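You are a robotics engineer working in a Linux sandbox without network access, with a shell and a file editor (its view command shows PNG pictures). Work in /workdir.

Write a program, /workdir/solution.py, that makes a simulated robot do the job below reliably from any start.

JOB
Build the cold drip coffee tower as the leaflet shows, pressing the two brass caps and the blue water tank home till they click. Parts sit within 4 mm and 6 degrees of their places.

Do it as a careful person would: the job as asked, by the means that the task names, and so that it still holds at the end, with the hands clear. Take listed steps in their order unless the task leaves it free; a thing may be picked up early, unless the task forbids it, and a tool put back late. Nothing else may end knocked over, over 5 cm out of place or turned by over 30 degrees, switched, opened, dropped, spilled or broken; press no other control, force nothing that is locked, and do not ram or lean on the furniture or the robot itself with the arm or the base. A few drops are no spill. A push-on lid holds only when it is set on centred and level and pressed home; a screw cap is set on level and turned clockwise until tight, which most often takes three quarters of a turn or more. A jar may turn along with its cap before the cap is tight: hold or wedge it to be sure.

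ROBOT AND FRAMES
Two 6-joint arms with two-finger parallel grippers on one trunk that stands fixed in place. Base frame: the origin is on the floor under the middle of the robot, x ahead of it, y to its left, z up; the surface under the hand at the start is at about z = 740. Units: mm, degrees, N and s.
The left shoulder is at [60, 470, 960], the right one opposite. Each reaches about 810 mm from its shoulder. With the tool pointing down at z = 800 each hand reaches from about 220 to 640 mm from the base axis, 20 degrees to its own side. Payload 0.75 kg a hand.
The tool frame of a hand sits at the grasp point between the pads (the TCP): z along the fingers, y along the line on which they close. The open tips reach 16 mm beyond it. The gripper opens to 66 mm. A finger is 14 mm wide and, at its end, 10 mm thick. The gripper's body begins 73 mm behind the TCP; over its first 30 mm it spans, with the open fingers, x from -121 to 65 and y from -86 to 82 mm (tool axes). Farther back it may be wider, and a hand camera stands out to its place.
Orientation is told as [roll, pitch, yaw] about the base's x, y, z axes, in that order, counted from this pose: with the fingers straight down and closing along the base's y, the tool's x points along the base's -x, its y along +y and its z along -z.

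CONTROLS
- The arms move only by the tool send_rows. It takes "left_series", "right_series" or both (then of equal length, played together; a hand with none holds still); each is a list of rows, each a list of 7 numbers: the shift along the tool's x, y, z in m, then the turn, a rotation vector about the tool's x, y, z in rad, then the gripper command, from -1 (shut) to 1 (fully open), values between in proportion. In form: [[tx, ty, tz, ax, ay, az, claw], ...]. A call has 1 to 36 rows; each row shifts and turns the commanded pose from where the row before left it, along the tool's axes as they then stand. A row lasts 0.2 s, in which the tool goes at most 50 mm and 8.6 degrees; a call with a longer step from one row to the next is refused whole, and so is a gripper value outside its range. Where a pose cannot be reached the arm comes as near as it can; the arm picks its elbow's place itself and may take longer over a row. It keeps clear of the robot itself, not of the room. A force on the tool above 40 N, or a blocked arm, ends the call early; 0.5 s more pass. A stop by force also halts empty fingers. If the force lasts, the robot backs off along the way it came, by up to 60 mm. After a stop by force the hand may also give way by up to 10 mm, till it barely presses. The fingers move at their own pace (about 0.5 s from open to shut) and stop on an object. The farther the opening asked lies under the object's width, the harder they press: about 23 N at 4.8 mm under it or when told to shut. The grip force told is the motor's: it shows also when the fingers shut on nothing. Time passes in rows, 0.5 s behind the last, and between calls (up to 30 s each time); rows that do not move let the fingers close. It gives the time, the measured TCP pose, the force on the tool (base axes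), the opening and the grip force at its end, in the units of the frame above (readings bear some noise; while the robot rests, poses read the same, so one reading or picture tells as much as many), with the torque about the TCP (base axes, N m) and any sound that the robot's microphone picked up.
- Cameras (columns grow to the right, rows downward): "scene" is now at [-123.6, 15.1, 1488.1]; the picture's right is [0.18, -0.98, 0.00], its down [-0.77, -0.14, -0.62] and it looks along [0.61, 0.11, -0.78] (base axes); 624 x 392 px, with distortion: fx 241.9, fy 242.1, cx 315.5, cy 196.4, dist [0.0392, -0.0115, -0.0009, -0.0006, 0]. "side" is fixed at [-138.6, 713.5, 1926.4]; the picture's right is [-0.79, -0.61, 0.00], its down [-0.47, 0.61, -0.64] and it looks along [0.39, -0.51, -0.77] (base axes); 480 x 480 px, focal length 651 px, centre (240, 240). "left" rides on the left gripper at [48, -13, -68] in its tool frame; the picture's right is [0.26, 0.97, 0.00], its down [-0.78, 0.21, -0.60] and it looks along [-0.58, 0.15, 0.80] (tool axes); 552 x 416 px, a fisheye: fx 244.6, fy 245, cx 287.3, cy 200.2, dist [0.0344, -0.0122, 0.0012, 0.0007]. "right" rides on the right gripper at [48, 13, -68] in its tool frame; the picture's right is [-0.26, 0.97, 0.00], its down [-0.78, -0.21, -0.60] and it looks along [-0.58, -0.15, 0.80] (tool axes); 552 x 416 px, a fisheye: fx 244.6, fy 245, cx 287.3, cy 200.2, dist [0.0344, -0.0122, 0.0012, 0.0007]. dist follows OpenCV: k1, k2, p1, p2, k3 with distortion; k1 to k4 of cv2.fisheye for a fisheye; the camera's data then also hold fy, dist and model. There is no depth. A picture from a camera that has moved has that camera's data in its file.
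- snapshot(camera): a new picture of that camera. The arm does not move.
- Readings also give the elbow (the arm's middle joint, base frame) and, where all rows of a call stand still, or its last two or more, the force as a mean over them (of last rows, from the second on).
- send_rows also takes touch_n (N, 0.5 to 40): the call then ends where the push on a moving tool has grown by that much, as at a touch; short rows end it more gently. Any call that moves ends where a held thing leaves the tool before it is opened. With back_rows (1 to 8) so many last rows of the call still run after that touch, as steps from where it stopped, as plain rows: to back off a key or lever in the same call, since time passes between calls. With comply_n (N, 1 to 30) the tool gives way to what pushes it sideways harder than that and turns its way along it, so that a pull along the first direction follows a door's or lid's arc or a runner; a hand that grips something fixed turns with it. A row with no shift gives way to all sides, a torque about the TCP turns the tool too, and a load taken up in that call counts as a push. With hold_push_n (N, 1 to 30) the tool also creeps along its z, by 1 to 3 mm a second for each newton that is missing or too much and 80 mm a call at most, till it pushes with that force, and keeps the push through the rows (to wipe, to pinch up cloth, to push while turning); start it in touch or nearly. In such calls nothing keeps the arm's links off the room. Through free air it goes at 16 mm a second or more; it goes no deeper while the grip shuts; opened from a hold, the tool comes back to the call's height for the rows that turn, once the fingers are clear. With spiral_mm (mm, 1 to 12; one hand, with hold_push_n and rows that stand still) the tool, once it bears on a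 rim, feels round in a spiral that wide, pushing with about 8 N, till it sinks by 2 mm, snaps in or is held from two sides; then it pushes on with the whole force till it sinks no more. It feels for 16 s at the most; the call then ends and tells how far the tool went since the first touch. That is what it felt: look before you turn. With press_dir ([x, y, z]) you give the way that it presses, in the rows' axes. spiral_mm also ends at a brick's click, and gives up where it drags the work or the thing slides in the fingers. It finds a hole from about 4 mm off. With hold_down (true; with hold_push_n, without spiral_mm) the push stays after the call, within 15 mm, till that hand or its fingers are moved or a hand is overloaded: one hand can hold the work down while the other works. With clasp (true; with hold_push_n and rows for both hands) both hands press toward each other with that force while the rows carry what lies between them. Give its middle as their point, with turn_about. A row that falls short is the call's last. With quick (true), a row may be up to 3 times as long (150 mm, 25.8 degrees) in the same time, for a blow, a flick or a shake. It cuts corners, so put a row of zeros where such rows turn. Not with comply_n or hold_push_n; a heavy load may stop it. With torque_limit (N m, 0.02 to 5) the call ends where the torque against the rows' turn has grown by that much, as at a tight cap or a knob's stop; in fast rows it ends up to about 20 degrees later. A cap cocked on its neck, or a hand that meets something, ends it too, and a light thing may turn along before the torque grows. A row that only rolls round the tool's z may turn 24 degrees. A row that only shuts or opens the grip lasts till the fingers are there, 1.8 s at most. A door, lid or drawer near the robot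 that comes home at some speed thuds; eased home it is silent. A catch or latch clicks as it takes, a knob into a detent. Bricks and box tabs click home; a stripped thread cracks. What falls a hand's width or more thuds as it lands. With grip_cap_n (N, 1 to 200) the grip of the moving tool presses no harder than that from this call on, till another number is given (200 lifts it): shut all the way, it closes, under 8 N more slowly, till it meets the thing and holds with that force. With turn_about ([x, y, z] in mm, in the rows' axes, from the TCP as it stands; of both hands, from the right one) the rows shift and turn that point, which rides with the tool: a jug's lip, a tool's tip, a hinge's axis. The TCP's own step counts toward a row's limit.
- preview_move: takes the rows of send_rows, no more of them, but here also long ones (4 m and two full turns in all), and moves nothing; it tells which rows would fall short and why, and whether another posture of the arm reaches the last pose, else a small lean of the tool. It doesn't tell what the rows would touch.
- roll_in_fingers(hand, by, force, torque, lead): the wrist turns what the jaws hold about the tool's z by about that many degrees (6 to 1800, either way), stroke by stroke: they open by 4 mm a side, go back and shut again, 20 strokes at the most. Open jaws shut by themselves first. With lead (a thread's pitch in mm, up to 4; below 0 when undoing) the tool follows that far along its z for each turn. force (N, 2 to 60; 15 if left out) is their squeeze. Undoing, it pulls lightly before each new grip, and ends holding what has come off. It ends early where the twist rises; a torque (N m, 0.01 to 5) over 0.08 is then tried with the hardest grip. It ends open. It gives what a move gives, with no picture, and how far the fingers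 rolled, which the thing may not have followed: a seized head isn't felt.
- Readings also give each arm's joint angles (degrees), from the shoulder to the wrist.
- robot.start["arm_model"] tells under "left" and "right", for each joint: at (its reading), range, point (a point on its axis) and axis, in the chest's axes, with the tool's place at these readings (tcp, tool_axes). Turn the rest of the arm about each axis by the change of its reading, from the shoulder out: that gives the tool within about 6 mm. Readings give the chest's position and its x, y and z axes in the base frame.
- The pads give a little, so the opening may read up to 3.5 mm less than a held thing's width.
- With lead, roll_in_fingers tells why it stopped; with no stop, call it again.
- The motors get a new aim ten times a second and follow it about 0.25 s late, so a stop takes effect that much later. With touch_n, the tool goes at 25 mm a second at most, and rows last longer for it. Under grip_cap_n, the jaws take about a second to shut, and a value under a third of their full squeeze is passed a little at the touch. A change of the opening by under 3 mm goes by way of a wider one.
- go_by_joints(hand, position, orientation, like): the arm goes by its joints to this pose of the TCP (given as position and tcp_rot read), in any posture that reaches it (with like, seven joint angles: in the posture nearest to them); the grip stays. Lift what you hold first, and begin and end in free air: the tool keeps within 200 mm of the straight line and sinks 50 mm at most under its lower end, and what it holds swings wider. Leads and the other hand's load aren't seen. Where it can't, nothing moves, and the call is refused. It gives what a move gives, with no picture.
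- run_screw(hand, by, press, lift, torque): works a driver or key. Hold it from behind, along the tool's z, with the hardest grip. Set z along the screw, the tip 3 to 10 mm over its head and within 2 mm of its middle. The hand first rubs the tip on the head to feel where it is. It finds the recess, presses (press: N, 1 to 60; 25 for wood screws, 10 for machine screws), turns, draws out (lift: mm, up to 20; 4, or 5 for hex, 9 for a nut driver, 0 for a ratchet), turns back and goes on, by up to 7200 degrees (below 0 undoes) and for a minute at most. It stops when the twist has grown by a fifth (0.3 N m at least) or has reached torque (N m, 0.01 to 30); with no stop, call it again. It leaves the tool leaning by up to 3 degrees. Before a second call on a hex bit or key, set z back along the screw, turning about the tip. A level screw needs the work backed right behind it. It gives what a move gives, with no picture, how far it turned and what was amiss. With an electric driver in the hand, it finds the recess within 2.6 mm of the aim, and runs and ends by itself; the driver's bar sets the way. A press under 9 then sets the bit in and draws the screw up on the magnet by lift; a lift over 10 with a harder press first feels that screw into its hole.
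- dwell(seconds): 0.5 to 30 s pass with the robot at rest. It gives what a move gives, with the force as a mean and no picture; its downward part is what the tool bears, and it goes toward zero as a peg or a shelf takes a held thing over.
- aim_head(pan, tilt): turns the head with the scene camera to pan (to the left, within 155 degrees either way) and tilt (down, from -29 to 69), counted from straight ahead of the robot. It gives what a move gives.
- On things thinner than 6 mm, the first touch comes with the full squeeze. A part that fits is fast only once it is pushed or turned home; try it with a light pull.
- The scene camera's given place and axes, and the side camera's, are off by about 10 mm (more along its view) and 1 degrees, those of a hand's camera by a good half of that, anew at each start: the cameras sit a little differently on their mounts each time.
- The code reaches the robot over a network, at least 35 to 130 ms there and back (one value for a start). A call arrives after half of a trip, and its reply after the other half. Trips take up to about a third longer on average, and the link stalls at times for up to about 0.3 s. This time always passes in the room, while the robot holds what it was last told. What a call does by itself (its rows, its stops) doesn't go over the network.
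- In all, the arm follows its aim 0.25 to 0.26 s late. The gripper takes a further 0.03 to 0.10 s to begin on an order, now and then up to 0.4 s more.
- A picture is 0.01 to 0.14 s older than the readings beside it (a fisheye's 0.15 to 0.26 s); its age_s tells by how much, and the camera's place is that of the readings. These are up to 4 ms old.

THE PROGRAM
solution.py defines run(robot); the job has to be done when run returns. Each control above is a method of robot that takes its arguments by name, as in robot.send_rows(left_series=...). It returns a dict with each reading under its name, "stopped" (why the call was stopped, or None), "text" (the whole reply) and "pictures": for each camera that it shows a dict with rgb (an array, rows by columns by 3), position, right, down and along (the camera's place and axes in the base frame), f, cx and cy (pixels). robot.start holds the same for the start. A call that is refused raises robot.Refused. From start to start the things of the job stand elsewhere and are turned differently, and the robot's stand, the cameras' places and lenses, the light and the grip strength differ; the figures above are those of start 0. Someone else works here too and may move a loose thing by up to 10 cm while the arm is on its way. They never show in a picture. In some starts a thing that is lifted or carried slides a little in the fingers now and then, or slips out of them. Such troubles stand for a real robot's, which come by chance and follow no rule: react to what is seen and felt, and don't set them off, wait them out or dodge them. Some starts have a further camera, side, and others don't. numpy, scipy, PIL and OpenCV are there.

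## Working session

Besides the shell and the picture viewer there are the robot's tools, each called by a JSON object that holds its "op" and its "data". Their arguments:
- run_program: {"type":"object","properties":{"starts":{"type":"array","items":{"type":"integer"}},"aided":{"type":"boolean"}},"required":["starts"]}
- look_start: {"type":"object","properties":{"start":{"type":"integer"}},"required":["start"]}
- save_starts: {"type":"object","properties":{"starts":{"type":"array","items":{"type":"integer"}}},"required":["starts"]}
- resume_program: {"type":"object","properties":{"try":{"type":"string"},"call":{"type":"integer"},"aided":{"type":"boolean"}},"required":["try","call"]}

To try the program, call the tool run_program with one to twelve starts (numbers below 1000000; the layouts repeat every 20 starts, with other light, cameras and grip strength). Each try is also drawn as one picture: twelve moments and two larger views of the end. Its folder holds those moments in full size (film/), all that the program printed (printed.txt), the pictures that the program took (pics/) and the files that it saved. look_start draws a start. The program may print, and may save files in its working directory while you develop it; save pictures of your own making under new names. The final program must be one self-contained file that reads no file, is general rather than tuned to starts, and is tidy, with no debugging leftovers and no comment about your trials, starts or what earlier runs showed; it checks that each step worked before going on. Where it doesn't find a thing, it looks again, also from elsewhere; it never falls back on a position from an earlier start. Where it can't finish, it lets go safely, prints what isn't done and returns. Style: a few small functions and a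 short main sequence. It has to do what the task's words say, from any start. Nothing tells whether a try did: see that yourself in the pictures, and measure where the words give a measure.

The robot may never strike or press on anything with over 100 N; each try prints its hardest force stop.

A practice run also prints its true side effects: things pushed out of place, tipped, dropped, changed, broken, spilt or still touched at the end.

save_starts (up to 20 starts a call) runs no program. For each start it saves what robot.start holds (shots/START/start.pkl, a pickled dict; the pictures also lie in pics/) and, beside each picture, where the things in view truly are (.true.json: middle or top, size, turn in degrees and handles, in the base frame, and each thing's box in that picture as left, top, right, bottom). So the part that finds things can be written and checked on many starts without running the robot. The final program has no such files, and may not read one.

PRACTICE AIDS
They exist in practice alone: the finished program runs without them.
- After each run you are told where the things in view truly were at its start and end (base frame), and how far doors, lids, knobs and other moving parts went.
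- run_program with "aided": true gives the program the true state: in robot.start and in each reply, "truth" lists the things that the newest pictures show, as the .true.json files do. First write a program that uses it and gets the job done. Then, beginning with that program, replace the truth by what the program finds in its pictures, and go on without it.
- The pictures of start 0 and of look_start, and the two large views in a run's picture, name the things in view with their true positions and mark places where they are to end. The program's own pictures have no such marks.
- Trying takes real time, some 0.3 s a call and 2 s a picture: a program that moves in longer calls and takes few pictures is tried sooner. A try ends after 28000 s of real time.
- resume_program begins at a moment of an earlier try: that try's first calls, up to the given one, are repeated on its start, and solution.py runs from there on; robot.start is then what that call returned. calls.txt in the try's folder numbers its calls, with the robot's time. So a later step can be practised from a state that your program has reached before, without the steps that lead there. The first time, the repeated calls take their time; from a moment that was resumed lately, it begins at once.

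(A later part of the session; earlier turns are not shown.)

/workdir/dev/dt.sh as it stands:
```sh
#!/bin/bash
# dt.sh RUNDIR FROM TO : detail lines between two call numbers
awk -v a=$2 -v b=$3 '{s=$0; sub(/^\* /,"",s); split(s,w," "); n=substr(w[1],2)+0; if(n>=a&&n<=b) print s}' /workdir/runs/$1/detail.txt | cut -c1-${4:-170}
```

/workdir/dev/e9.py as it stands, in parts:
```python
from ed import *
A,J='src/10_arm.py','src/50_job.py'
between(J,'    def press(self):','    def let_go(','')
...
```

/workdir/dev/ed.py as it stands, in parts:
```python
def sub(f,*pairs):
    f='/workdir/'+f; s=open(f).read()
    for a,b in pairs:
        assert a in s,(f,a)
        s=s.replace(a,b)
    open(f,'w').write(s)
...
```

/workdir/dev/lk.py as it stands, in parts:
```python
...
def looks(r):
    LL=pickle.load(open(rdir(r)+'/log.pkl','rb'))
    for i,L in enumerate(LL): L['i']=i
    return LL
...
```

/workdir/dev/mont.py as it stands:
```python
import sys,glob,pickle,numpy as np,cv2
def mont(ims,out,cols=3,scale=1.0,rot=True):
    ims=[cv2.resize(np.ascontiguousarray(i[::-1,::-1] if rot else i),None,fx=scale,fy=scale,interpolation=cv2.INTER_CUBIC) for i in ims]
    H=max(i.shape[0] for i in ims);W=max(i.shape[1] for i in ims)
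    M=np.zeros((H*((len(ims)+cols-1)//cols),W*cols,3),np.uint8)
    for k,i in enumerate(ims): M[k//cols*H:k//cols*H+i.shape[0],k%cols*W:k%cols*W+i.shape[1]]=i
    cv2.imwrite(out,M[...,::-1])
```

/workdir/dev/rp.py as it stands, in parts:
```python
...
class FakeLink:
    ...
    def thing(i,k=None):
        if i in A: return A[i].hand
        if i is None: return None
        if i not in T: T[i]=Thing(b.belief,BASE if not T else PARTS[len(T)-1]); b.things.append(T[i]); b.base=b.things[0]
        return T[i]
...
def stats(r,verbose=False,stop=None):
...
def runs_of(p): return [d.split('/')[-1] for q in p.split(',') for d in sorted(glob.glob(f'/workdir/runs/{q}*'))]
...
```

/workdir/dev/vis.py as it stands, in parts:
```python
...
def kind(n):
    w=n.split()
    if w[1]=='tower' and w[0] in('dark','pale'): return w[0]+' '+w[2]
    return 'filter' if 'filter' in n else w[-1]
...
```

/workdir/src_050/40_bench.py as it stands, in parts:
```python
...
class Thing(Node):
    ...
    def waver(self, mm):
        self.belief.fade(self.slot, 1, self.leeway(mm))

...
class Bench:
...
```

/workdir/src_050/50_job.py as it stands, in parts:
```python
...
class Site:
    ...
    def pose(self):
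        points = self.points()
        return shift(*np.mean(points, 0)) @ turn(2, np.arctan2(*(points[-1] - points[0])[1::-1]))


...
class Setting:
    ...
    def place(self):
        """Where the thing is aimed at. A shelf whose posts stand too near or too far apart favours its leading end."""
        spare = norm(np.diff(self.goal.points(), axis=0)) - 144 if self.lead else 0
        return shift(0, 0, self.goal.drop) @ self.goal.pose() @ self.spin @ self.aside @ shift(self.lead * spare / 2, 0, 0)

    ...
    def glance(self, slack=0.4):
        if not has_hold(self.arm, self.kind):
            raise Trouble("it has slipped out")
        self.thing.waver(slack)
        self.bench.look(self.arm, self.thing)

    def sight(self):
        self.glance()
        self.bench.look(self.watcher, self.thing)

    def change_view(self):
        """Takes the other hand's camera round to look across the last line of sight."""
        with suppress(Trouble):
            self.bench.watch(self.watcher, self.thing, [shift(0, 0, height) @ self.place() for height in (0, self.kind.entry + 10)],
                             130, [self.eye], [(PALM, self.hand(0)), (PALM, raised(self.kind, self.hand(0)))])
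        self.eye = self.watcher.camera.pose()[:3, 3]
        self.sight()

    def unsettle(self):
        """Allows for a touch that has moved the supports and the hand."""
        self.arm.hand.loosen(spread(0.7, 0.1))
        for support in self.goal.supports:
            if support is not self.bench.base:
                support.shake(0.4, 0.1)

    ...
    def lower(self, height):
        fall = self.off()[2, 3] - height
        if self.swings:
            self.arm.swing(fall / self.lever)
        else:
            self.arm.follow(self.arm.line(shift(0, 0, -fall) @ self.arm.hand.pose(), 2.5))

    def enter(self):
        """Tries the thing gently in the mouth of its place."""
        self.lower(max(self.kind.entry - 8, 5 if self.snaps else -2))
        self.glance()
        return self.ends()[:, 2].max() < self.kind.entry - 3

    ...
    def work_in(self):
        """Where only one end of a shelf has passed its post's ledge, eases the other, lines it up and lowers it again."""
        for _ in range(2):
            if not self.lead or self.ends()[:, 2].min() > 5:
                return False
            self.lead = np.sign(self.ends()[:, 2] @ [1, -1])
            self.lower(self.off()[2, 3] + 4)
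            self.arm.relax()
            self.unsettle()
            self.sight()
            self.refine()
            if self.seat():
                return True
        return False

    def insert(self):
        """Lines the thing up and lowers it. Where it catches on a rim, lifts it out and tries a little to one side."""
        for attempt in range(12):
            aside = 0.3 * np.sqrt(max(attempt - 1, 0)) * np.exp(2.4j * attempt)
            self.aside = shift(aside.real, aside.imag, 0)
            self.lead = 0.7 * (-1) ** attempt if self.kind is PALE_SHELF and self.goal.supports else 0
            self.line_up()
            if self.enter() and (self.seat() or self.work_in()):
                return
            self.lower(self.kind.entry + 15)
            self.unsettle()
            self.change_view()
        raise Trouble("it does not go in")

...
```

```bash
cd /workdir; dev/dt.sh 050_start402 160 310 175 | cut -c1-175 | head -70
```

```text
c161 L67 enter l j0.5/0.0 dark post 0.73/244 d0.5/0.1 e[-1. -5.1 0.9] lean 0.3/1 foot 30 off [-0.4 -0.3 11.3] mis 0.5 op 19.3 F[2. -2. 2.]
c163 L68 seat l j0.7/0.0 dark post 0.72/229 d0.8/0.1 e[-1. -5.2 -0.2] lean 0.4/1 foot 20 off [-0.4 -0.2 0.3] mis 0.4 op 19.3 F[-5. 6. 6.]
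c167 L69 check l j0.5/0.1 dark post 0.75/206 d0.2/0.4 e[-0.5 -6.4 0.6] lean 0.3/0 foot 20 off [-0.8 1. 0.1] mis 1.3 op 43.5 F[-0. -1. -4.]
c168 L70 check r j0.7/0.1 base:0.84 dost:0.76 post:0.43 dish:0.76 fter:0.41 bker:0.33
c168 PRINT dark post: forced redo
c170 take dark post right cost 0.0 at [531.4 -103.4 760.] lean 0 hand tilt 17/17
c175 L71 come_over r j3.2/0.1 dark post 0.83/242 d3.2/0.9 e[1.2 -4.1 1.1] lean 0.9/0 foot 20 rel [13.2 -1.5 51.9] [-0.4 -0.9 0.1] op 43.2 F[2. 2. 4.]
c177 L72 come_over r j0.2/0.1 dark post 0.81/251 d2.3/1.4 e[1.8 -3.5 1.2] lean 2.3/0 foot 20 rel [14. 0.1 46.5] [0. -1.5 0.4] op 43.2 F[-0. 0. 2.]
c179 L73 come_over r j0.3/0.0 dark post 0.81/255 d1.3/0.9 e[2.1 -3.3 1.2] lean 3.2/0 foot 20 rel [16. -0.2 48.] [-0.1 -1. 0.1] op 43.2 F[-1. -2. 2.]
c181 L74 grip r j0.3/0.0 dark post 0.77/337 d0.8/0.2 e[2.4 -3.3 0.6] lean 3.4/0 foot 20 rel [0.6 -0.1 1.5] [-0.1 -0.2 0.1] op 43.2 F[2. 2. 3.]
c184 L75 take r j1.0/0.0 dark post 0.65/330 d4.7/2.5 e[4.4 -2.5 -0.8] lean 5.8/1 foot 71 rel [-1.6 0.6 -0.2] [-0. -2.6 0.] op 19.8 F[-1. -1. -6.]
c189 L76 change_view r j0.9/0.1 dark post 0.73/327 d1.5/0.3 e[4.1 -2.8 0.1] lean 0.4/6 foot 60 off [1.3 1.9 40.6] mis 2.4 op 19.8 F[-5. -4. 0.]
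c190 L77 change_view l j0.9/0.1 dark post 0.29/68 d0.0/0.0 e[4.1 -2.7 0.1] lean 0.4/6 foot 60 off [1.3 1.9 40.6] mis 2.4
c192 L78 line_up r j0.2/0.0 dark post 0.72/332 d0.3/0.2 e[3.4 -3.3 0.4] lean 0.3/6 foot 41 off [-0.5 0.3 22.9] mis 0.5 op 19.8 F[3. 2. 3.]
c193 L79 line_up l j0.1/0.0 dark post 0.24/65 d0.0/0.0 e[3.4 -3.2 0.4] lean 0.3/6 foot 41 off [-0.5 0.3 22.9] mis 0.5
c195 L80 enter r j0.3/0.0 dark post 0.74/330 d0.3/0.0 e[4. -2.9 0.3] lean 1.1/5 foot 38 off [-1.1 -2.7 18.8] mis 3.0 op 19.8 F[-1. -0. 10.]
c199 L81 change_view r j0.2/0.1 dark post 0.75/336 d0.2/0.1 e[3.3 -2.6 0.4] lean 1.6/5 foot 58 off [-0.2 -5.1 38.9] mis 5.7 op 19.8 F[3. 2. -4.]
c200 L82 change_view l j2.4/0.4 dark post 0.80/62 d3.1/0.8 e[2.6 -4.9 0.7] lean 1.0/5 foot 58 off [-0.9 -2.4 39.2] mis 2.6
c202 L83 line_up r j0.3/0.0 dark post 0.71/329 d0.4/0.3 e[2.9 -4.9 0.7] lean 0.2/6 foot 42 off [0.4 0.1 23.2] mis 0.4 op 19.8 F[4. 2. 2.]
c203 L84 line_up l j0.4/0.1 dark post 0.70/63 d1.3/0.5 e[2.6 -5.6 0.7] lean 0.3/6 foot 42 off [0.2 1.3 23.1] mis 1.3
c207 L85 line_up r j0.3/0.0 dark post 0.73/332 d0.8/0.4 e[2.9 -5.2 0.3] lean 0.1/6 foot 39 off [0.2 0.4 20.7] mis 0.4 op 19.8 F[-3. -3. 2.]
c208 L86 line_up l j0.3/0.0 dark post 0.64/64 d0.9/0.4 e[2.7 -5.7 0.4] lean 0.2/6 foot 39 off [0. 1.3 20.9] mis 1.3
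c212 L87 line_up r j0.2/0.0 dark post 0.70/333 d0.4/0.1 e[2.3 -5.5 0.8] lean 0.1/5 foot 42 off [0.2 -0.4 23.3] mis 0.4 op 19.8 F[2. -0. 2.]
c213 L88 line_up l j0.2/0.0 dark post 0.69/65 d0.7/0.3 e[2.1 -5.8 0.8] lean 0.3/6 foot 42 off [0.1 0.3 23.3] mis 0.3
c215 L89 enter r j0.2/0.0 dark post 0.69/332 d0.2/0.2 e[2.4 -5.4 0.4] lean 0.8/6 foot 38 off [-0.3 -3.9 18.9] mis 4.0 op 19.8 F[7. 4. 12.]
c219 L90 change_view r j0.4/0.1 dark post 0.75/332 d0.9/0.2 e[2.3 -4.9 0.7] lean 1.3/6 foot 59 off [0.5 -7.1 40.2] mis 7.5 op 19.8 F[7. 6. -2.]
c220 L91 change_view l j1.3/0.2 dark post 0.11/75 d0.1/0.0 e[2.2 -4.8 0.7] lean 1.3/6 foot 59 off [0.5 -7.1 40.2] mis 7.5
c222 L92 line_up r j0.3/0.0 dark post 0.73/332 d0.3/0.1 e[2.2 -4.1 0.9] lean 0.2/7 foot 42 off [0.7 -0.5 23.4] mis 0.8 op 19.8 F[-2. -2. 1.]
c223 L93 line_up l j0.1/0.0 dark post 0.02/71 d0.0/0.0 e[2.2 -4.1 0.9] lean 0.2/7 foot 42 off [0.7 -0.5 23.4] mis 0.8
c225 L94 enter r j0.3/0.0 dark post 0.71/332 d0.7/0.2 e[2.7 -4.7 0.5] lean 0.7/8 foot 38 off [0.2 -3.1 19.] mis 3.1 op 19.8 F[4. 2. 9.]
c229 L95 change_view r j0.1/0.0 dark post 0.72/337 d0.4/0.2 e[2.2 -4.8 0.3] lean 1.2/7 foot 60 off [1. -5.5 40.9] mis 5.8 op 19.8 F[4. 2. -2.]
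c230 L96 change_view l j2.0/0.3 dark post 0.83/61 d2.3/0.7 e[1.8 -6.3 0.4] lean 0.5/7 foot 60 off [0.5 -3.4 41.] mis 3.5
c234 L97 line_up r j0.9/0.0 dark post 0.69/337 d1.1/0.1 e[2.7 -5.8 0.5] lean 0.4/8 foot 38 off [0.7 1.5 20.] mis 1.6 op 19.8 F[-8. -6. 1.]
c235 L98 line_up l j0.3/0.1 dark post 0.61/63 d1.4/0.6 e[2.4 -6.6 0.5] lean 1.0/8 foot 38 off [0.4 2.9 20.] mis 3.0
c238 L99 line_up r j0.3/0.0 dark post 0.67/336 d0.5/0.2 e[1.7 -5.8 1.7] lean 0.2/7 foot 43 off [0.3 -0.5 25.2] mis 0.6 op 19.8 F[1. 0. 3.]
c239 L100 line_up l j0.3/0.0 dark post 0.64/64 d0.9/0.4 e[1.5 -6.2 1.7] lean 0.3/7 foot 43 off [0.2 0.4 25.2] mis 0.5
c241 L101 enter r j0.5/0.0 dark post 0.67/336 d0.5/0.1 e[1.7 -6. 0.5] lean 0.8/9 foot 38 off [-0.4 -3.7 19.] mis 3.7 op 19.8 F[6. 2. 11.]
c245 L102 change_view r j0.4/0.0 dark post 0.66/336 d0.5/0.0 e[1.4 -5.4 0.4] lean 1.4/8 foot 58 off [0.6 -6.8 38.9] mis 7.2 op 19.8 F[4. 3. -4.]
c246 L103 change_view l j1.0/0.1 dark post 0.12/83 d0.0/0.0 e[1.3 -5.4 -0.6] lean 1.4/8 foot 58 off [0.6 -6.8 38.9] mis 7.2
c249 L104 line_up r j0.3/0.1 dark post 0.66/337 d0.2/0.0 e[1.2 -5.8 0.2] lean 0.2/9 foot 42 off [-0. 0.3 22.8] mis 0.3 op 19.8 F[4. 3. 2.]
c250 L105 line_up l j0.2/0.0 dark post 0.21/80 d0.0/0.0 e[1.2 -5.8 0.2] lean 0.2/9 foot 42 off [-0. 0.3 22.8] mis 0.3
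c252 L106 enter r j0.1/0.0 dark post 0.66/337 d0.7/0.2 e[2.1 -4.9 -0.1] lean 1.0/10 foot 38 off [-0.5 -3.1 18.4] mis 3.1 op 19.7 F[6. 4. 11.]
c256 L107 change_view r j0.4/0.0 dark post 0.64/341 d0.5/0.2 e[1.8 -5.1 -0.5] lean 1.3/10 foot 58 off [0.7 -4.6 39.] mis 4.9 op 19.8 F[5. 4. -3.]
c257 L108 change_view l j1.9/0.2 dark post 0.71/61 d2.4/0.7 e[1.2 -6.7 0.] lean 0.7/10 foot 59 off [0.3 -2.4 39.6] mis 2.4
c259 L109 line_up r j0.2/0.0 dark post 0.62/345 d0.3/0.1 e[1.5 -6.3 -0.3] lean 0.2/10 foot 42 off [-0.1 -0.9 23.2] mis 0.9 op 19.8 F[2. 2. 2.]
c260 L110 line_up l j0.3/0.0 dark post 0.72/64 d1.3/0.5 e[1.2 -7. -0.2] lean 0.4/10 foot 42 off [-0.3 0.4 23.3] mis 0.5
c262 L111 enter r j0.4/0.0 dark post 0.61/346 d0.8/0.4 e[1.1 -6.4 -0.4] lean 0.5/12 foot 38 off [-1.1 -4.3 18.2] mis 4.5 op 19.7 F[11. 7. 13.]
c266 L112 change_view r j0.7/0.0 dark post 0.61/350 d0.2/0.4 e[0.8 -6.2 -0.7] lean 0.6/12 foot 59 off [0.3 -7.2 39.8] mis 7.2 op 19.7 F[5. 4. -3.]
c267 L113 change_view l j3.0/0.4 dark post 0.18/77 d0.1/0.0 e[0.7 -6.1 -0.7] lean 0.6/12 foot 59 off [0.3 -7.2 39.8] mis 7.2
c271 L114 line_up r j0.2/0.1 dark post 0.58/350 d0.3/0.3 e[1.3 -5.4 -0.7] lean 0.4/13 foot 42 off [-0.6 0.4 22.9] mis 0.7 op 19.7 F[3. 3. 3.]
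c272 L115 line_up l j0.6/0.2 dark post 0.02/79 d0.1/0.0 e[1.3 -5.4 -0.6] lean 0.4/13 foot 42 off [-0.6 0.4 22.9] mis 0.7
c274 L116 enter r j0.2/0.0 dark post 0.60/353 d0.3/0.2 e[1.8 -5.2 -0.3] lean 0.6/13 foot 30 off [-0.1 0.7 10.2] mis 0.7 op 19.7 F[2. 2. 3.]
c276 L117 seat r j0.2/0.0 dark post 0.77/319 d16.3/12.8 e[-1.2 -6.5 0.3] lean 13.2/14 foot 20 off [7.6 15.8 2.4] mis 29.7 op 19.7 F[0. -0. 6.]
c280 L118 check r j0.3/0.0 dark post 0.76/266 d1.2/0.5 e[0. -5.4 -1.7] lean 13.7/15 foot 20 off [7.6 14.5 0.5] mis 29.1 op 42.7 F[-1. -1. -6.]
c281 L119 check l j0.3/0.1 base:0.61 dost:0.32 nzle:0.58 ccap:0.45 tank:0.62 bker:0.59
c281 PRINT dark post: it does not sit right
c283 take dark post right cost 0.1 at [515.6 -111.1 760.5] lean 14 hand tilt 13/26
c288 L120 come_over r j0.9/0.1 dark post 0.72/270 d0.9/0.3 e[-0.3 -5.7 -1.2] lean 13.9/15 foot 20 rel [10.4 -2.5 48.4] [0.1 -0. 0.3] op 42.7 F[-2. -1. 1.]
c290 L121 grip r j1.0/0.1 dark post 0.74/353 d0.7/0.3 e[-0.5 -5.8 -0.7] lean 14.1/15 foot 20 rel [0.4 0.2 1.] [-0.1 0.3 0.2] op 42.7 F[3. 2. 3.]
c293 L122 take r j1.1/0.1 dark post 0.74/308 d1.9/0.6 e[-0.4 -6.3 -1.8] lean 14.6/15 foot 70 rel [-1.3 1. -0.6] [-0.3 0.7 0.4] op 19.7 F[-0. -1. -6.]
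c298 L123 change_view r j0.8/0.1 dark post 0.73/305 d1.0/0.1 e[-0.3 -5.7 -0.8] lean 0.2/0 foot 61 off [2.2 1.3 40.7] mis 2.6 op 19.7 F[1. 0. 3.]
c299 L124 change_view l j1.3/0.1 dark post 0.58/92 d1.5/0.1 e[-1.3 -6.4 0.1] lean 0.3/0 foot 61 off [2.4 2.6 41.6] mis 3.6
c303 L125 line_up r j0.7/0.1 dark post 0.71/311 d0.9/0.1 e[0.2 -5.4 1.3] lean 0.2/0 foot 40 off [-0.3 -0.2 21.9] mis 0.4 op 19.7 F[4. 2. 2.]
c304 L126 line_up l j0.6/0.0 dark post 0.53/89 d0.6/0.0 e[-0.2 -5.7 1.6] lean 0.2/0 foot 40 off [-0.1 0.3 22.1] mis 0.4
c306 L127 enter r j0.7/0.1 dark post 0.65/317 d0.7/0.1 e[-0.4 -6.3 1.1] lean 0.6/1 foot 29 off [0.2 -0.2 10.6] mis 0.3 op 19.7 F[3. 3. 4.]
c308 L128 seat r j0.6/0.1 dark post 0.70/277 d1.4/0.6 e[-0.9 -5.8 -0.2] lean 0.2/0 foot 20 off [0.2 -0.5 0.4] mis 0.5 op 19.7 F[3. 1. 7.]
```

```bash
cd /workdir/dev; export OPENBLAS_NUM_THREADS=1; sed -n 1,60p lk.py; python3 lk.py 050_start402 73 75 77 82 114 115 cols=3
```

```text
"logged looks of a run"
import sys,pickle,json,glob; sys.path[:0]=['/workdir/dev','/workdir']
import main
from main import *
from mont import mont
np.set_printoptions(precision=1,suppress=True,linewidth=200)
KINDS={k.name:k for k in [BASE]+PARTS}
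def rdir(r): return sorted(glob.glob(f'/workdir/runs/{r}*'))[-1]
def looks(r):
    LL=pickle.load(open(rdir(r)+'/log.pkl','rb'))
    for i,L in enumerate(LL): L['i']=i
    return LL
@lru_cache(6)
def pack(r,k): return pickle.load(open(f'{rdir(r)}/shots{k}.pkl','rb'))
def data(r,L):
    i=L if isinstance(L,int) else L['i']; d=pack(r,i//100)[i%100]; return dict(d,rgb=cv2.imdecode(d['jpg'],1)[...,::-1].copy())
def draw(r,L,scale=1,only=None,gam=.8,crop=None,marks=True):
    d=data(r,L); pic=Picture(d); back=inverse(L['cam']); im=cv2.resize((255*(d['rgb']/255)**gam).astype(np.uint8),None,fx=scale,fy=scale,interpolation=cv2.INTER_CUBIC)
    for i,(k,p,s,held,placed,lost) in enumerate(L['things']):
        if not marks or lost or (only is not None and k not in only and i!=L['focus']) or norm((back@p)[:3,3])>500: continue
        sc=[(fingers(L['opening']),back@L['hand'])]+[(KINDS[t[0]].shape,back@t[1]) for j,t in enumerate(L['things']) if j!=i and not t[5] and not KINDS[t[0]].clear]
        P,_=visible_outline(pic,KINDS[k].shape,back@p,sc)
        for u,v in pairs(pic.project(apply(back@p,P)))[::2]: cv2.circle(im,(int(round((u+.5)*scale-.5)),int(round((v+.5)*scale-.5))),0 if scale<2 else 1,(0,255,0) if i==L['focus'] else (255,0,0),-1)
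    if crop:
        k,p=L['things'][L['focus']][:2]; c=(pairs(pic.project(apply(back@p,[KINDS[k].middle])))[0]*scale).astype(int); w=int(crop*scale)
        im=np.pad(im,((w,w),(w,w),(0,0)))[max(c[1],0):max(c[1],0)+2*w,max(c[0],0):max(c[0],0)+2*w]
    return im
if __name__=='__main__':
    r=sys.argv[1]; LL=looks(r); o=dict(a.split('=') for a in sys.argv[2:] if '=' in a); ids=[int(a) for a in sys.argv[2:] if '=' not in a]
    mont([draw(r,LL[i],float(o.get('s',1)),crop=int(o.get('c',0)),marks=int(o.get('m',1))) for i in ids],'/workdir/v/a.png',int(o.get('cols',3)))
```

View /workdir/v/a.png

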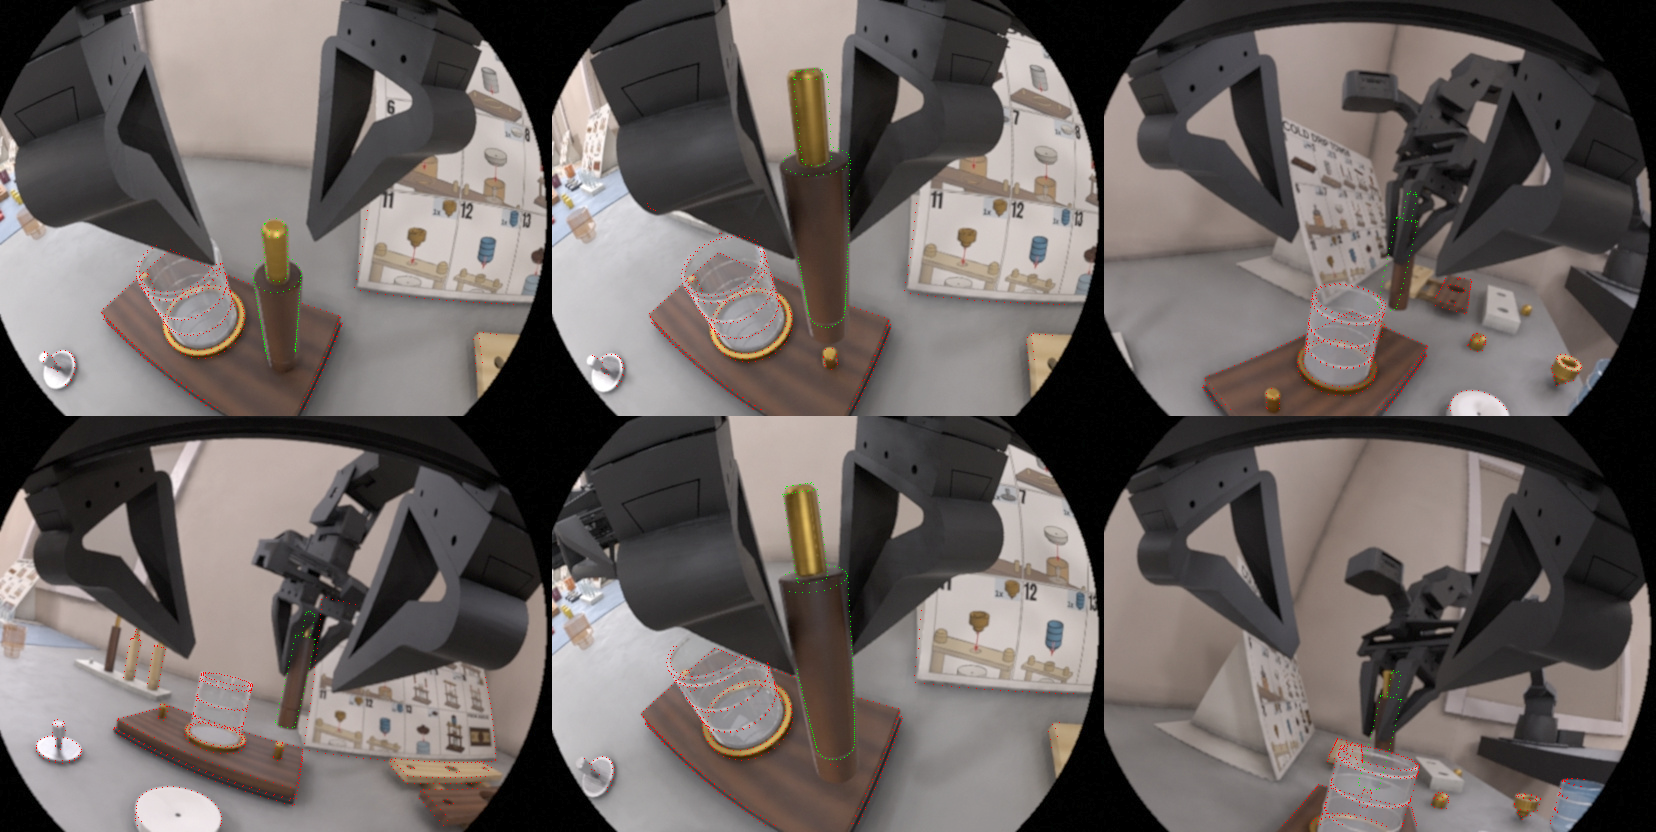

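```bash
cd /workdir/dev; export OPENBLAS_NUM_THREADS=1; cat > /tmp/r.py <<'EOF'
import sys; sys.path[:0]=['/workdir/dev','/workdir']
from rp import *
import rp
mm=float(sys.argv[1]); _look=Bench.look; n=[0]
def look(b,arm,focus=None):
    if n[0] in (82,91,96,103,108,113) and mm: focus.waver(mm)
    n[0]+=1; return _look(b,arm,focus)
Bench.look=look; cv2.setNumThreads(1)
rows=stats('050_start402',False,116)
print(mm,' '.join(f"{x['i']}{x['mode'][0]}:{x['sup']:.2f}/{x['lean']:.0f}/{x['tilt']}" for x in rows if x['i']>=74))
EOF
(python3 /tmp/r.py 0; python3 /tmp/r.py 5) & python3 /tmp/r.py 3; wait; python3 st.py 047 | head -14;  python3 st.py 049 | head -14
```

```text
3.0 74c:0.76/3/0 75o:0.64/6/1 76o:0.71/0/6 77w:0.28/0/6 78o:0.72/0/6 79w:0.23/0/6 80o:0.74/1/5 81o:0.74/2/5 82w:0.84/1/5 83o:0.73/5/6 84w:0.79/5/6 85o:0.73/5/6 86w:0.76/5/6 87o:0.73/4/5 88w:0.78/4/6 89o:0.69/4/6 90o:0.70/4/6 91w:0.61/6/6 92o:0.73/7/7 93w:0.48/7/7 94o:0.75/6/8 95o:0.72/6/7 96w:0.87/5/7 97o:0.73/7/8 98w:0.77/7/8 99o:0.72/6/7 100w:0.79/6/7 101o:0.68/6/9 102o:0.68/6/8 103w:0.64/8/8 104o:0.75/9/9 105w:0.59/9/9 106o:0.72/8/10 107o:0.70/8/10 108w:0.79/7/10 109o:0.72/9/10 110w:0.83/9/10 111o:0.69/9/12 112o:0.67/9/12 113w:0.38/11/12 114h:0.80/12/13 115l:0.27/12/13
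0.0 74c:0.76/3/0 75o:0.64/6/1 76o:0.71/0/6 77w:0.28/0/6 78o:0.72/0/6 79w:0.23/0/6 80o:0.74/1/5 81o:0.74/2/5 82w:0.78/1/5 83o:0.71/0/6 84w:0.76/0/6 85o:0.70/0/6 86w:0.68/0/6 87o:0.69/0/5 88w:0.72/0/6 89o:0.68/1/6 90o:0.75/1/6 91w:0.12/1/6 92o:0.72/0/7 93w:-0.01/0/7 94o:0.70/1/8 95o:0.70/1/7 96w:0.87/0/7 97o:0.67/0/8 98w:0.64/1/8 99o:0.67/0/7 100w:0.71/1/7 101o:0.66/1/9 102o:0.65/1/8 103w:0.15/1/8 104o:0.65/0/9 105w:0.16/0/9 106o:0.65/1/10 107o:0.64/1/10 108w:0.76/1/10 109o:0.61/0/10 110w:0.73/1/10 111o:0.59/0/12 112o:0.59/1/12 113w:0.17/1/12 114o:0.57/0/13 115w:0.04/0/13
5.0 74c:0.76/3/0 75o:0.64/6/1 76o:0.71/0/6 77w:0.28/0/6 78o:0.72/0/6 79w:0.23/0/6 80o:0.74/1/5 81o:0.74/2/5 82w:0.84/1/5 83o:0.73/5/6 84w:0.79/5/6 85o:0.73/5/6 86w:0.76/5/6 87o:0.73/5/5 88w:0.78/4/6 89o:0.70/4/6 90o:0.71/4/6 91w:0.65/7/6 92o:0.72/7/7 93w:0.48/7/7 94o:0.75/6/8 95o:0.72/6/7 96w:0.86/4/7 97o:0.72/7/8 98w:0.77/7/8 99o:0.73/6/7 100w:0.79/6/7 101o:0.67/6/9 102o:0.67/6/8 103w:0.65/8/8 104o:0.76/8/9 105w:0.57/8/9 106o:0.71/8/10 107o:0.68/8/10 108w:0.82/6/10 109o:0.73/9/10 110w:0.83/9/10 111o:0.70/9/12 112o:0.68/9/12 113w:0.40/12/12 114h:0.79/12/13 115l:0.25/12/13
beaker       n 12 take calls 11 set calls 23 max 46 attempts [11  1] pre [0.5 0.8] post [0.8 1.7]
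dark post    n 24 take calls 12 set calls 20 max 41 attempts [23  1] pre [0.5 0.8] post [0.5 0.8]
dark post*   n  4 take calls 10 set calls 19 max 23 attempts [4] pre [0.5 0.5] post [0.8 1.1]
dark shelf   n 12 take calls 11 set calls 22 max 27 attempts [12] pre [0.6 0.7] post [0.8 1.1]
funnel       n 13 take calls 12 set calls 20 max 27 attempts [13] pre [0.4 0.7] post [0.8 1.2]
filter*      n  3 take calls 13 set calls 17 max 18 attempts [3] pre [0.5 0.6] post [0.7 0.8]
filter       n 13 take calls 12 set calls 20 max 26 attempts [13] pre [0.6 0.8] post [0.9 1.6]
dish         n 12 take calls 12 set calls 19 max 24 attempts [12] pre [0.6 0.8] post [0.8 1.1]
pale post    n 24 take calls 12 set calls 20 max 34 attempts [24] pre [0.5 0.9] post [0.6 1. ]
pale post*   n  4 take calls 12 set calls 18 max 19 attempts [4] pre [0.6 0.6] post [0.9 1.3]
pale shelf   n 12 take calls 12 set calls 36 max 77 attempts [12] pre [0.4 0.6] post [0.8 1.6]
cap          n 24 take calls 11 set calls 27 max 85 attempts [21  2  0  0  1] pre [0.4 0.7] post [0.6 1.3]
nozzle       n 12 take calls 11 set calls 23 max 30 attempts [12] pre [0.5 0.7] post [1.  1.6]
tank         n 12 take calls 11 set calls 22 max 29 attempts [12] pre [0.3 0.6] post [0.4 0.7]
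dish*        n  3 take calls 11 set calls 20 max 22 attempts [3] pre [0.4 0.6] post [1.  1.2]
beaker       n  9 take calls 12 set calls 19 max 25 attempts [9] pre [0.5 0.8] post [0.8 1.4]
dark post    n 16 take calls 11 set calls 22 max 40 attempts [14  2] pre [0.6 0.8] post [0.4 1. ]
dark post*   n  3 take calls 12 set calls 19 max 24 attempts [3] pre [0.3 0.6] post [0.9 1. ]
dark shelf   n  8 take calls 10 set calls 24 max 33 attempts [8] pre [0.6 0.8] post [1.1 1.4]
funnel       n  8 take calls 12 set calls 21 max 30 attempts [8] pre [0.6 0.8] post [1.  1.6]
filter       n  8 take calls 11 set calls 18 max 23 attempts [8] pre [0.7 0.8] post [1.1 1.5]
dish         n  8 take calls 12 set calls 19 max 22 attempts [8] pre [0.6 0.8] post [0.8 1. ]
pale post    n 16 take calls 11 set calls 18 max 23 attempts [16] pre [0.5 0.7] post [0.6 1. ]
pale post*   n  3 take calls 11 set calls 23 max 32 attempts [3] pre [0.4 0.5] post [1.  1.2]
pale shelf   n  8 take calls 13 set calls 42 max 107 attempts [7 1] pre [0.4 0.4] post [0.6 1.3]
cap          n 16 take calls 11 set calls 21 max 30 attempts [16] pre [0.4 0.7] post [0.7 1. ]
nozzle       n  8 take calls 10 set calls 23 max 30 attempts [8] pre [0.5 0.7] post [0.8 1.3]
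tank         n  8 take calls 12 set calls 22 max 25 attempts [8] pre [0.6 0.6] post [0.5 0.8]
```

```bash
cd /workdir/dev; export OPENBLAS_NUM_THREADS=1; cat > /tmp/r2.py <<'EOF'
import sys; sys.path[:0]=['/workdir/dev','/workdir']
from rp import *
import rp
mm=float(sys.argv[1]); _look=Bench.look; n=[0]; cur={}
def look(b,arm,focus=None):
    L=cur['L'][n[0]]
    if mm and L['fn']=='change_view' and focus.parent is not arm.hand: focus.waver(mm)
    n[0]+=1; return _look(b,arm,focus)
Bench.look=look; cv2.setNumThreads(1); rows=[]
for r in runs_of('050_start403,050_start405,050_start408,050_start409,050_start410,050_start411,049_start384,049_start400'):
    n[0]=0; cur['L']=looks(r); R=stats(r)
    for x in R: x['fn']=cur['L'][x['i']]['fn']
    rows+=R
pickle.dump(rows,open(f'/tmp/rows{mm:.0f}.pkl','wb'))
R=[x for x in rows if x['fn']=='line_up' and x['mode']=='watch']; xy=np.array([norm(x['e'][:2]) for x in R]); ln=np.array([abs(x['lean']-x['tilt']) for x in R])
print(mm,len(R),'xy',[f'{v:.2f}' for v in np.percentile(xy,[50,90,99,100])],'rms %.3f'%np.sqrt((xy**2).mean()),'lean',[f'{v:.2f}' for v in np.percentile(ln,[50,90,99,100])])
EOF
timeout 560 python3 /tmp/r2.py 0 & timeout 560 python3 /tmp/r2.py 3; wait
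```

```text
0.0 154 xy ['0.62', '1.12', '1.60', '2.29'] rms 0.768 lean ['0.35', '0.83', '1.33', '1.71']
3.0 154 xy ['0.64', '1.25', '1.85', '2.26'] rms 0.823 lean ['0.36', '0.82', '1.30', '3.38']
```

```bash
cd /workdir/dev; export OPENBLAS_NUM_THREADS=1; cat > /tmp/e6.py <<'EOF'
import sys; sys.path.insert(0,'/workdir/dev')
from ed import *
sub('src/50_job.py',("""    def sight(self):
        self.glance()
        self.bench.look(self.watcher, self.thing)

    def change_view(self):
""","""    def sight(self, doubt=0):
        \"\"\"Looks with both cameras. With some doubt of the holder's, the other one counts for more.\"\"\"
        self.glance()
        self.thing.waver(doubt)
        self.bench.look(self.watcher, self.thing)

    def change_view(self, doubt=0):
"""),("""        self.eye = self.watcher.camera.pose()[:3, 3]
        self.sight()
""","""        self.eye = self.watcher.camera.pose()[:3, 3]
        self.sight(doubt)
"""),("""            self.unsettle()
            self.change_view()
        raise""","""            self.unsettle()
            self.change_view(doubt=3)
        raise"""))
EOF
python3 /tmp/e6.py; cd ..; python3 build.py; for r in 047 049 050; do grep -l "cap" runs/$r*/detail.txt | while read f; do n=$(grep -c "enter . .* cap " $f); [ $n -gt 2 ] && echo $f $n; done; done; grep -E " cap " runs/047_start3*/detail.txt | grep -E "enter|seat" | awk -F: '{print $1}' | uniq -c | sort -rn | head -3
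```

```text
runs/047_start325/detail.txt 3
runs/047_start350/detail.txt 3
runs/047_start352/detail.txt 6
runs/050_start402/detail.txt 3
      8 runs/047_start352/detail.txt
      5 runs/047_start350/detail.txt
      5 runs/047_start325/detail.txt
```

```bash
cd /workdir; grep -E " cap |TEXT" runs/047_start352/detail.txt | grep -v -e tour -e close_views | sed -n '2,62p' | cut -c1-165
```

```text
c40 find cap 0.56 [351.8 -461.2 750.] tilt 0 views 16
c465 == cap t794.5 cpu84
c465 take cap right cost 8.8 at [352.6 -464.2 740.] lean 0 hand tilt 35/35
c471 L186 come_over r j1.5/0.1 cap 0.76/140 d0.8/0.0 e[-1.7 0.6 -0.] lean 0.0/0 foot 0 rel [18.3 0.5 28.1] [0.3 -0.3 -0.1] op 44.2 F[-8. -2. 3.]
c473 L187 grip r j0.5/0.1 cap 0.67/92 d0.1/0.0 e[-1.8 0.5 -0.] lean 0.0/0 foot 0 rel [0.4 -0.5 0.8] [-0. -0.2 -0.1] op 44.2 F[-6. -1. 4.]
c476 L188 take r j0.0/0.0 cap 0.45/134 d1.5/0.5 e[-1.8 -0.1 1.6] lean 0.6/0 foot 30 rel [-1.3 -0.1 -0.5] [0. 0.3 -0.1] op 20.4 F[7. 3. -6.]
c482 L189 change_view r j1.0/0.3 cap 0.48/124 d1.5/0.1 e[-2. 3.9 0.4] lean 2.9/4 foot 247 off [-0.1 -1.9 38.3] mis 1.9 op 20.4 F[-2. -2. 2.]
c483 L190 change_view l j0.6/0.3 cap 0.59/36 d1.9/0.1 e[-4.1 2.4 1.] lean 3.0/4 foot 247 off [0.1 -0.3 39.1] mis 0.3
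c488 L191 line_up r j0.2/0.0 cap 0.46/133 d0.1/0.0 e[-4. 2.3 0.8] lean 1.5/2 foot 228 off [0.6 -0.4 19.8] mis 0.7 op 20.4 F[-2. -2. -2.]
c489 L192 line_up l j0.2/0.0 cap 0.62/31 d0.3/0.0 e[-4.2 2.2 0.7] lean 1.5/2 foot 228 off [0.6 -0.3 19.7] mis 0.6
c491 L193 enter r j0.1/0.0 cap 0.49/135 d0.1/0.0 e[-3.1 2.3 0.6] lean 0.6/2 foot 216 off [-0.3 -0.7 7.6] mis 0.7 op 20.4 F[1. 3. 4.]
c493 TEXT heard: snap
c494 L194 seat r j0.1/0.0 cap 0.36/104 d0.3/0.1 e[-3.4 3.1 0.9] lean 0.3/0 foot 210 off [-0.2 -0.3 0.9] mis 0.3 op 20.4 F[-9. -10. 7.]
c498 L195 check r j0.8/0.1 cap 0.66/124 d1.1/0.2 e[-2.9 4.1 0.4] lean 0.5/0 foot 210 off [-0.1 -1.3 0.4] mis 1.3 op 43.5 F[-10. -15. -5.]
c499 L196 check l j0.3/0.0 cap 0.51/51 d1.3/0.0 e[-3.7 3.1 0.8] lean 0.5/0 foot 210 off [0.1 -0.1 0.8] mis 0.1
c499 == cap t852.7 cpu87
c499 take cap right cost 4.8 at [448.7 -149.1 740.] lean 0 hand tilt 2/2
c504 L197 come_over r j0.6/0.2 cap 0.86/141 d0.4/0.0 e[-1.9 2.1 -0.] lean 0.0/0 foot 0 rel [-1. 0.1 31.5] [0.1 -0.3 -0.1] op 43.5 F[2. 2. 4.]
c506 L198 grip r j0.9/0.1 cap 0.86/181 d0.2/0.0 e[-2.1 2.2 0.] lean 0.0/0 foot 0 rel [-3.8 -0.4 -2.9] [-0. -0.9 -0.1] op 43.5 F[-4. -4. 3.]
c509 L199 come_over r j0.1/0.0 cap 0.87/140 d0.2/0.0 e[-2.3 2.1 0.] lean 0.0/0 foot 0 rel [3.7 -0.5 34.2] [-0.1 0.4 0.1] op 43.5 F[0. 0. 3.]
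c511 L200 come_over r j0.2/0.0 cap 0.86/141 d0.2/0.0 e[-2.1 2.1 -0.] lean 0.0/0 foot 0 rel [1.2 0.1 32.6] [0.1 0. -0.] op 43.5 F[2. 2. 3.]
c513 L201 grip r j0.9/0.0 cap 0.88/180 d0.2/0.0 e[-2.2 2.1 -0.] lean 0.0/0 foot 0 rel [-0.1 0. 0.1] [0. -0.2 -0.1] op 43.5 F[-1. -1. 4.]
c516 L202 take r j0.8/0.2 cap 0.79/147 d1.0/0.2 e[-3.5 2.3 0.5] lean 0.3/0 foot 33 rel [-0.4 -0.1 -1.3] [0. -0.1 -0.1] op 20.9 F[-0. 1. -6.]
c521 L203 change_view r j1.4/0.1 cap 0.69/144 d1.3/0.3 e[-2.7 3.3 -0.6] lean 4.1/4 foot 246 off [6.1 2.1 36.1] mis 6.5 op 20.9 F[-5. -8. -3.]
c522 L204 change_view l j0.9/0.2 cap 0.69/22 d1.6/0.1 e[-3.4 2.5 0.6] lean 4.1/4 foot 246 off [5.1 1.8 37.3] mis 5.4
c531 L205 line_up r j0.2/0.0 cap 0.64/143 d0.1/0.1 e[-3.3 2.8 0.8] lean 1.9/2 foot 228 off [0.3 0.5 19.8] mis 0.6 op 20.9 F[8. 12. 3.]
c532 L206 line_up l j0.2/0.1 cap 0.53/25 d0.2/0.3 e[-3.4 2.8 1.6] lean 1.6/2 foot 228 off [0.1 0.5 19.6] mis 0.5
c534 L207 enter r j0.1/0.0 cap 0.68/150 d0.2/0.1 e[-3.3 2.1 0.3] lean 0.4/1 foot 218 off [-0.3 -0.2 8.3] mis 0.4 op 20.9 F[-3. -3. 1.]
c538 L208 change_view r j0.1/0.0 cap 0.68/144 d0.1/0.1 e[-3.3 2.5 0.7] lean 2.8/3 foot 241 off [-0.6 0.2 31.8] mis 0.6 op 20.9 F[3. 6. -2.]
c539 L209 change_view l j1.6/0.1 cap 0.41/50 d0.2/0.0 e[-3.4 2.5 -0.1] lean 2.8/3 foot 241 off [-0.6 0.2 31.9] mis 0.6
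c546 L210 line_up r j0.2/0.0 cap 0.63/148 d0.2/0.1 e[-3.9 2.3 -0.] lean 1.8/2 foot 226 off [0.5 -0.2 17.] mis 0.6 op 20.9 F[7. 11. 3.]
c547 L211 line_up l j0.6/0.0 cap 0.43/52 d0.2/0.0 e[-3.9 2.4 -0.2] lean 1.8/2 foot 226 off [0.6 -0.1 16.8] mis 0.7
c549 L212 enter r j0.1/0.0 cap 0.66/150 d0.1/0.1 e[-3.8 2.4 -0.1] lean 1.2/1 foot 221 off [0.6 -0.2 11.9] mis 0.6 op 20.9 F[-2. -2. 1.]
c553 L213 change_view r j0.1/0.0 cap 0.68/145 d0.2/0.1 e[-3.2 1.8 0.3] lean 3.4/3 foot 241 off [0.8 -0.1 32.4] mis 0.8 op 20.9 F[3. 5. -1.]
c554 L214 change_view l j1.0/0.1 cap 0.70/45 d0.2/0.3 e[-3.1 1.9 0.1] lean 3.2/3 foot 242 off [0.6 -0.2 32.1] mis 0.7
c559 L215 line_up r j0.1/0.0 cap 0.64/144 d0.1/0.1 e[-3.9 2.3 -0.4] lean 1.9/2 foot 229 off [0.4 0.1 19.6] mis 0.4 op 20.9 F[3. 1. -0.]
c560 L216 line_up l j0.3/0.0 cap 0.40/38 d0.2/0.1 e[-4. 2.2 -0.3] lean 1.9/2 foot 229 off [0.2 0. 19.7] mis 0.2
c562 L217 enter r j0.4/0.0 cap 0.68/146 d0.3/0.1 e[-3.6 2.5 0.8] lean 0.7/1 foot 219 off [-0.4 0.5 9.8] mis 0.7 op 20.9 F[-6. -10. -4.]
c566 L218 change_view r j0.3/0.0 cap 0.69/146 d0.3/0.0 e[-3.2 1.9 0.5] lean 3.3/3 foot 242 off [1.1 1.2 32.5] mis 1.7 op 20.9 F[3. 5. -1.]
c567 L219 change_view l j1.3/0.1 cap 0.50/52 d0.3/0.1 e[-3.4 1.9 0.7] lean 3.4/3 foot 242 off [1. 1.2 32.6] mis 1.6
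c574 L220 line_up r j0.1/0.0 cap 0.65/147 d0.1/0.0 e[-3.7 1.8 -0.2] lean 1.4/1 foot 227 off [-0.2 0.3 17.8] mis 0.4 op 20.9 F[4. 6. 2.]
c575 L221 line_up l j0.3/0.0 cap 0.45/52 d0.1/0.0 e[-3.8 1.8 -0.2] lean 1.4/1 foot 227 off [-0.3 0.3 17.9] mis 0.4
c577 L222 enter r j0.4/0.0 cap 0.67/140 d0.4/0.0 e[-3.8 2. 0.1] lean 0.2/0 foot 218 off [-0.4 0.4 8.1] mis 0.6 op 20.9 F[-5. -8. -0.]
c581 L223 change_view r j0.3/0.0 cap 0.70/148 d0.3/0.0 e[-3.4 1.8 0.2] lean 2.9/3 foot 241 off [0.8 0.5 32.2] mis 1.0 op 20.9 F[2. 3. -2.]
c582 L224 change_view l j0.6/0.1 cap 0.67/46 d0.5/0.3 e[-3.3 1.9 -0.3] lean 2.6/3 foot 241 off [0.7 0.4 31.7] mis 0.8
c591 L225 line_up r j0.2/0.0 cap 0.64/141 d0.1/0.0 e[-3.5 1.9 0.] lean 1.6/2 foot 229 off [0.3 -0.3 19.] mis 0.4 op 20.9 F[2. 5. 0.]
c592 L226 line_up l j0.3/0.1 cap 0.38/35 d0.1/0.0 e[-3.6 1.9 -0.] lean 1.5/2 foot 229 off [0.1 -0.3 19.] mis 0.4
c594 L227 enter r j0.4/0.0 cap 0.69/145 d0.4/0.1 e[-3.9 2.7 -0.1] lean 0.2/0 foot 218 off [-0.5 -0.5 7.9] mis 0.7 op 20.9 F[-4. -6. -1.]
c596 TEXT heard: snap
c597 L228 seat r j0.3/0.0 cap 0.63/121 d0.3/0.0 e[-3.2 2.8 0.1] lean 0.7/0 foot 210 off [0.6 0.1 0.1] mis 0.6 op 20.9 F[1. 0. 10.]
c601 L229 check r j0.5/0.0 cap 0.78/113 d0.6/0.1 e[-3.2 3.2 -0.1] lean 0.4/0 foot 210 off [0.8 0.5 -0.1] mis 0.9 op 43.8 F[-9. -13. -6.]
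c602 L230 check l j0.2/0.0 cap 0.46/74 d1.0/0.1 e[-3.6 2.9 0.7] lean 0.3/0 foot 210 off [0.2 0.4 0.7] mis 0.5
c717 TEXT heard: snap
```

```bash
cd /workdir/dev; export OPENBLAS_NUM_THREADS=1; cat > /tmp/e7.py <<'EOF'
import sys; sys.path.insert(0,'/workdir/dev')
from ed import *
sub('src/50_job.py',("""    def enter(self):
        \"\"\"Tries the thing gently in the mouth of its place.\"\"\"
        self.lower(max(self.kind.entry - 8, 5 if self.snaps else -2))
""","""    def enter(self, deeper):
        \"\"\"Tries the thing gently in the mouth of its place.\"\"\"
        self.lower(max(self.kind.entry - 8, 5 if self.snaps else -2) - deeper)
"""),("if self.enter() and","if self.enter(min(attempt, 3) * 0.7) and"))
EOF
python3 /tmp/e7.py; cd ..; awk 'length>130{print FILENAME":"FNR": "$0}' src/*.py
```

```text
src/10_arm.py:127:         return [(fingers(self.opening) + PALM, self.hand.pose()), (TUBE, elbow @ turn(1, np.pi / 2)), (TUBE, shoulder @ turn(1, UPPER_BEND))]
src/15_kinds.py:97: EASEL = prism([(-214, 0, 0), (214, 0, 0), (214, 143, 260), (-214, 143, 260)], [(-214, 160, 0), (214, 160, 0), (214, 150, 260), (-214, 150, 260)])
src/20_picture.py:16:         tones = cv2.GaussianBlur(np.float32(self.rgb), (0, 0), 0.7) @ np.float32([[0.33, 0.8, -0.4], [0.34, 0, 0.8], [0.33, -0.8, -0.4]])
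src/20_picture.py:38:         return (abs(pixels - self.centre) < 265) & (abs(pixels.real - width / 2) < width / 2 - 5) & (abs(pixels.imag - height / 2) < height / 2 - 5)
src/20_picture.py:54:         tones = sum(pick(tones, pixels[:, None] + (offsets + 1j * k) * normals[:, None], cv2.INTER_LINEAR) for k in (-1.2, 0, 1.2))
src/20_picture.py:136:         scores = picture.support(np.complex64(pixels) + draws @ np.complex64(slopes @ root).T, np.complex64(normals), blur).mean(1)
src/25_find.py:20:         self.busy = np.float32(np.maximum(norm(picture.grain(), axis=-1) / 127, np.clip(norm(tints * [8, 8, 2], axis=-1) - 0.5, 0, 0.5)))
src/25_find.py:40:     return 1 / (1 + sum(((np.float32(tint) - usual) / leeway) ** 2 for tint, usual, leeway in zip(view.tints, *kind.tint)) / 6) ** 2
src/25_find.py:97:         lines = outlines[np.int32(np.arctan2(y, x) / DEG / 15 + 24.5) % 24, np.int32(np.arctan2(np.hypot(x, y), z) / DEG / 15.001)]
src/25_find.py:175:     scores = edges * np.tanh(4 * colour) * [np.interp(lean_of(pose) / DEG, [0, 10, 30, 110, 140], [1, 0.5, 0.93, 0.93, 0.8]) for pose in poses]
src/30_plan.py:14:         sets, which = np.nonzero(np.all([(values[near] > a) & (values[near] < b) for values, a, b in zip((x, y, z), least, greatest)], 0))
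src/30_plan.py:123:     places, radius = np.array(list(product(range(300, 600, 15), range(-330, 331, 15), [TABLE + 100])), float), 55 if kind.round else 100
src/30_plan.py:124:     ring = [(r * np.cos(a), r * np.sin(a), z) for r, a, z in product(np.linspace(10, radius, 4), np.arange(16) * np.pi / 8, (6, 28))]
src/30_plan.py:131:         spots += [Spot(shift(place[0], place[1], TABLE) @ turn(2, yaw * DEG)) for yaw in ([0] if kind.round else [0, 45, 90, 135])]
src/30_plan.py:170:     turns, dips, spans, aims = np.array(list(product(np.arange(-180, 180, 12), (0, 10, 20, 35, 50, 65), (130, 160, 200, 250, 320, 400), (68, 80, 92)))).T
src/30_plan.py:215:         moves = (RANDOM.uniform(0, 1, (2, 1)) * UP + RANDOM.uniform(-0.1, 0.7, (2, 1)) * inward / norm(inward, axis=1, keepdims=True)
src/40_bench.py:69:         fits = [track(arm.picture, shape, given, root @ root.T, [], given @ twist(root @ RANDOM.normal(size=6)), 20) for _ in range(10)]
src/50_job.py:30:     return bench.obstacles(thing, *[other for other in bench.things if thing.kind is FILTER and other.kind is FUNNEL and other.placed])
src/50_job.py:144:             self.bench.watch(self.watcher, self.thing, [shift(0, 0, height) @ self.place() for height in (0, self.kind.entry + 10)],
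src/50_job.py:244:         thing.rest(bench.base if self.goal.supports else None, shift(0, 0, -self.goal.drop - self.off()[2, 3]) @ thing.pose(), 1.5, 0.9)
src/50_job.py:396:     return bench.obstacles(thing) + [(kind.shape, bench.base.pose() @ shift(along, 0, height)) for kind, height, _, along in STEPS[:needed]]
src/50_job.py:410:     costs = [grip_cost(bench, thing, bench.obstacles(thing, other)) + grip_cost(bench, other, bench.obstacles(other)) for other in near]
src/50_job.py:421:                 and grip_cost(bench, thing, foreseen(bench, thing)) > max(grip_cost(bench, thing, bench.obstacles(thing)) + 4, 12)):
```

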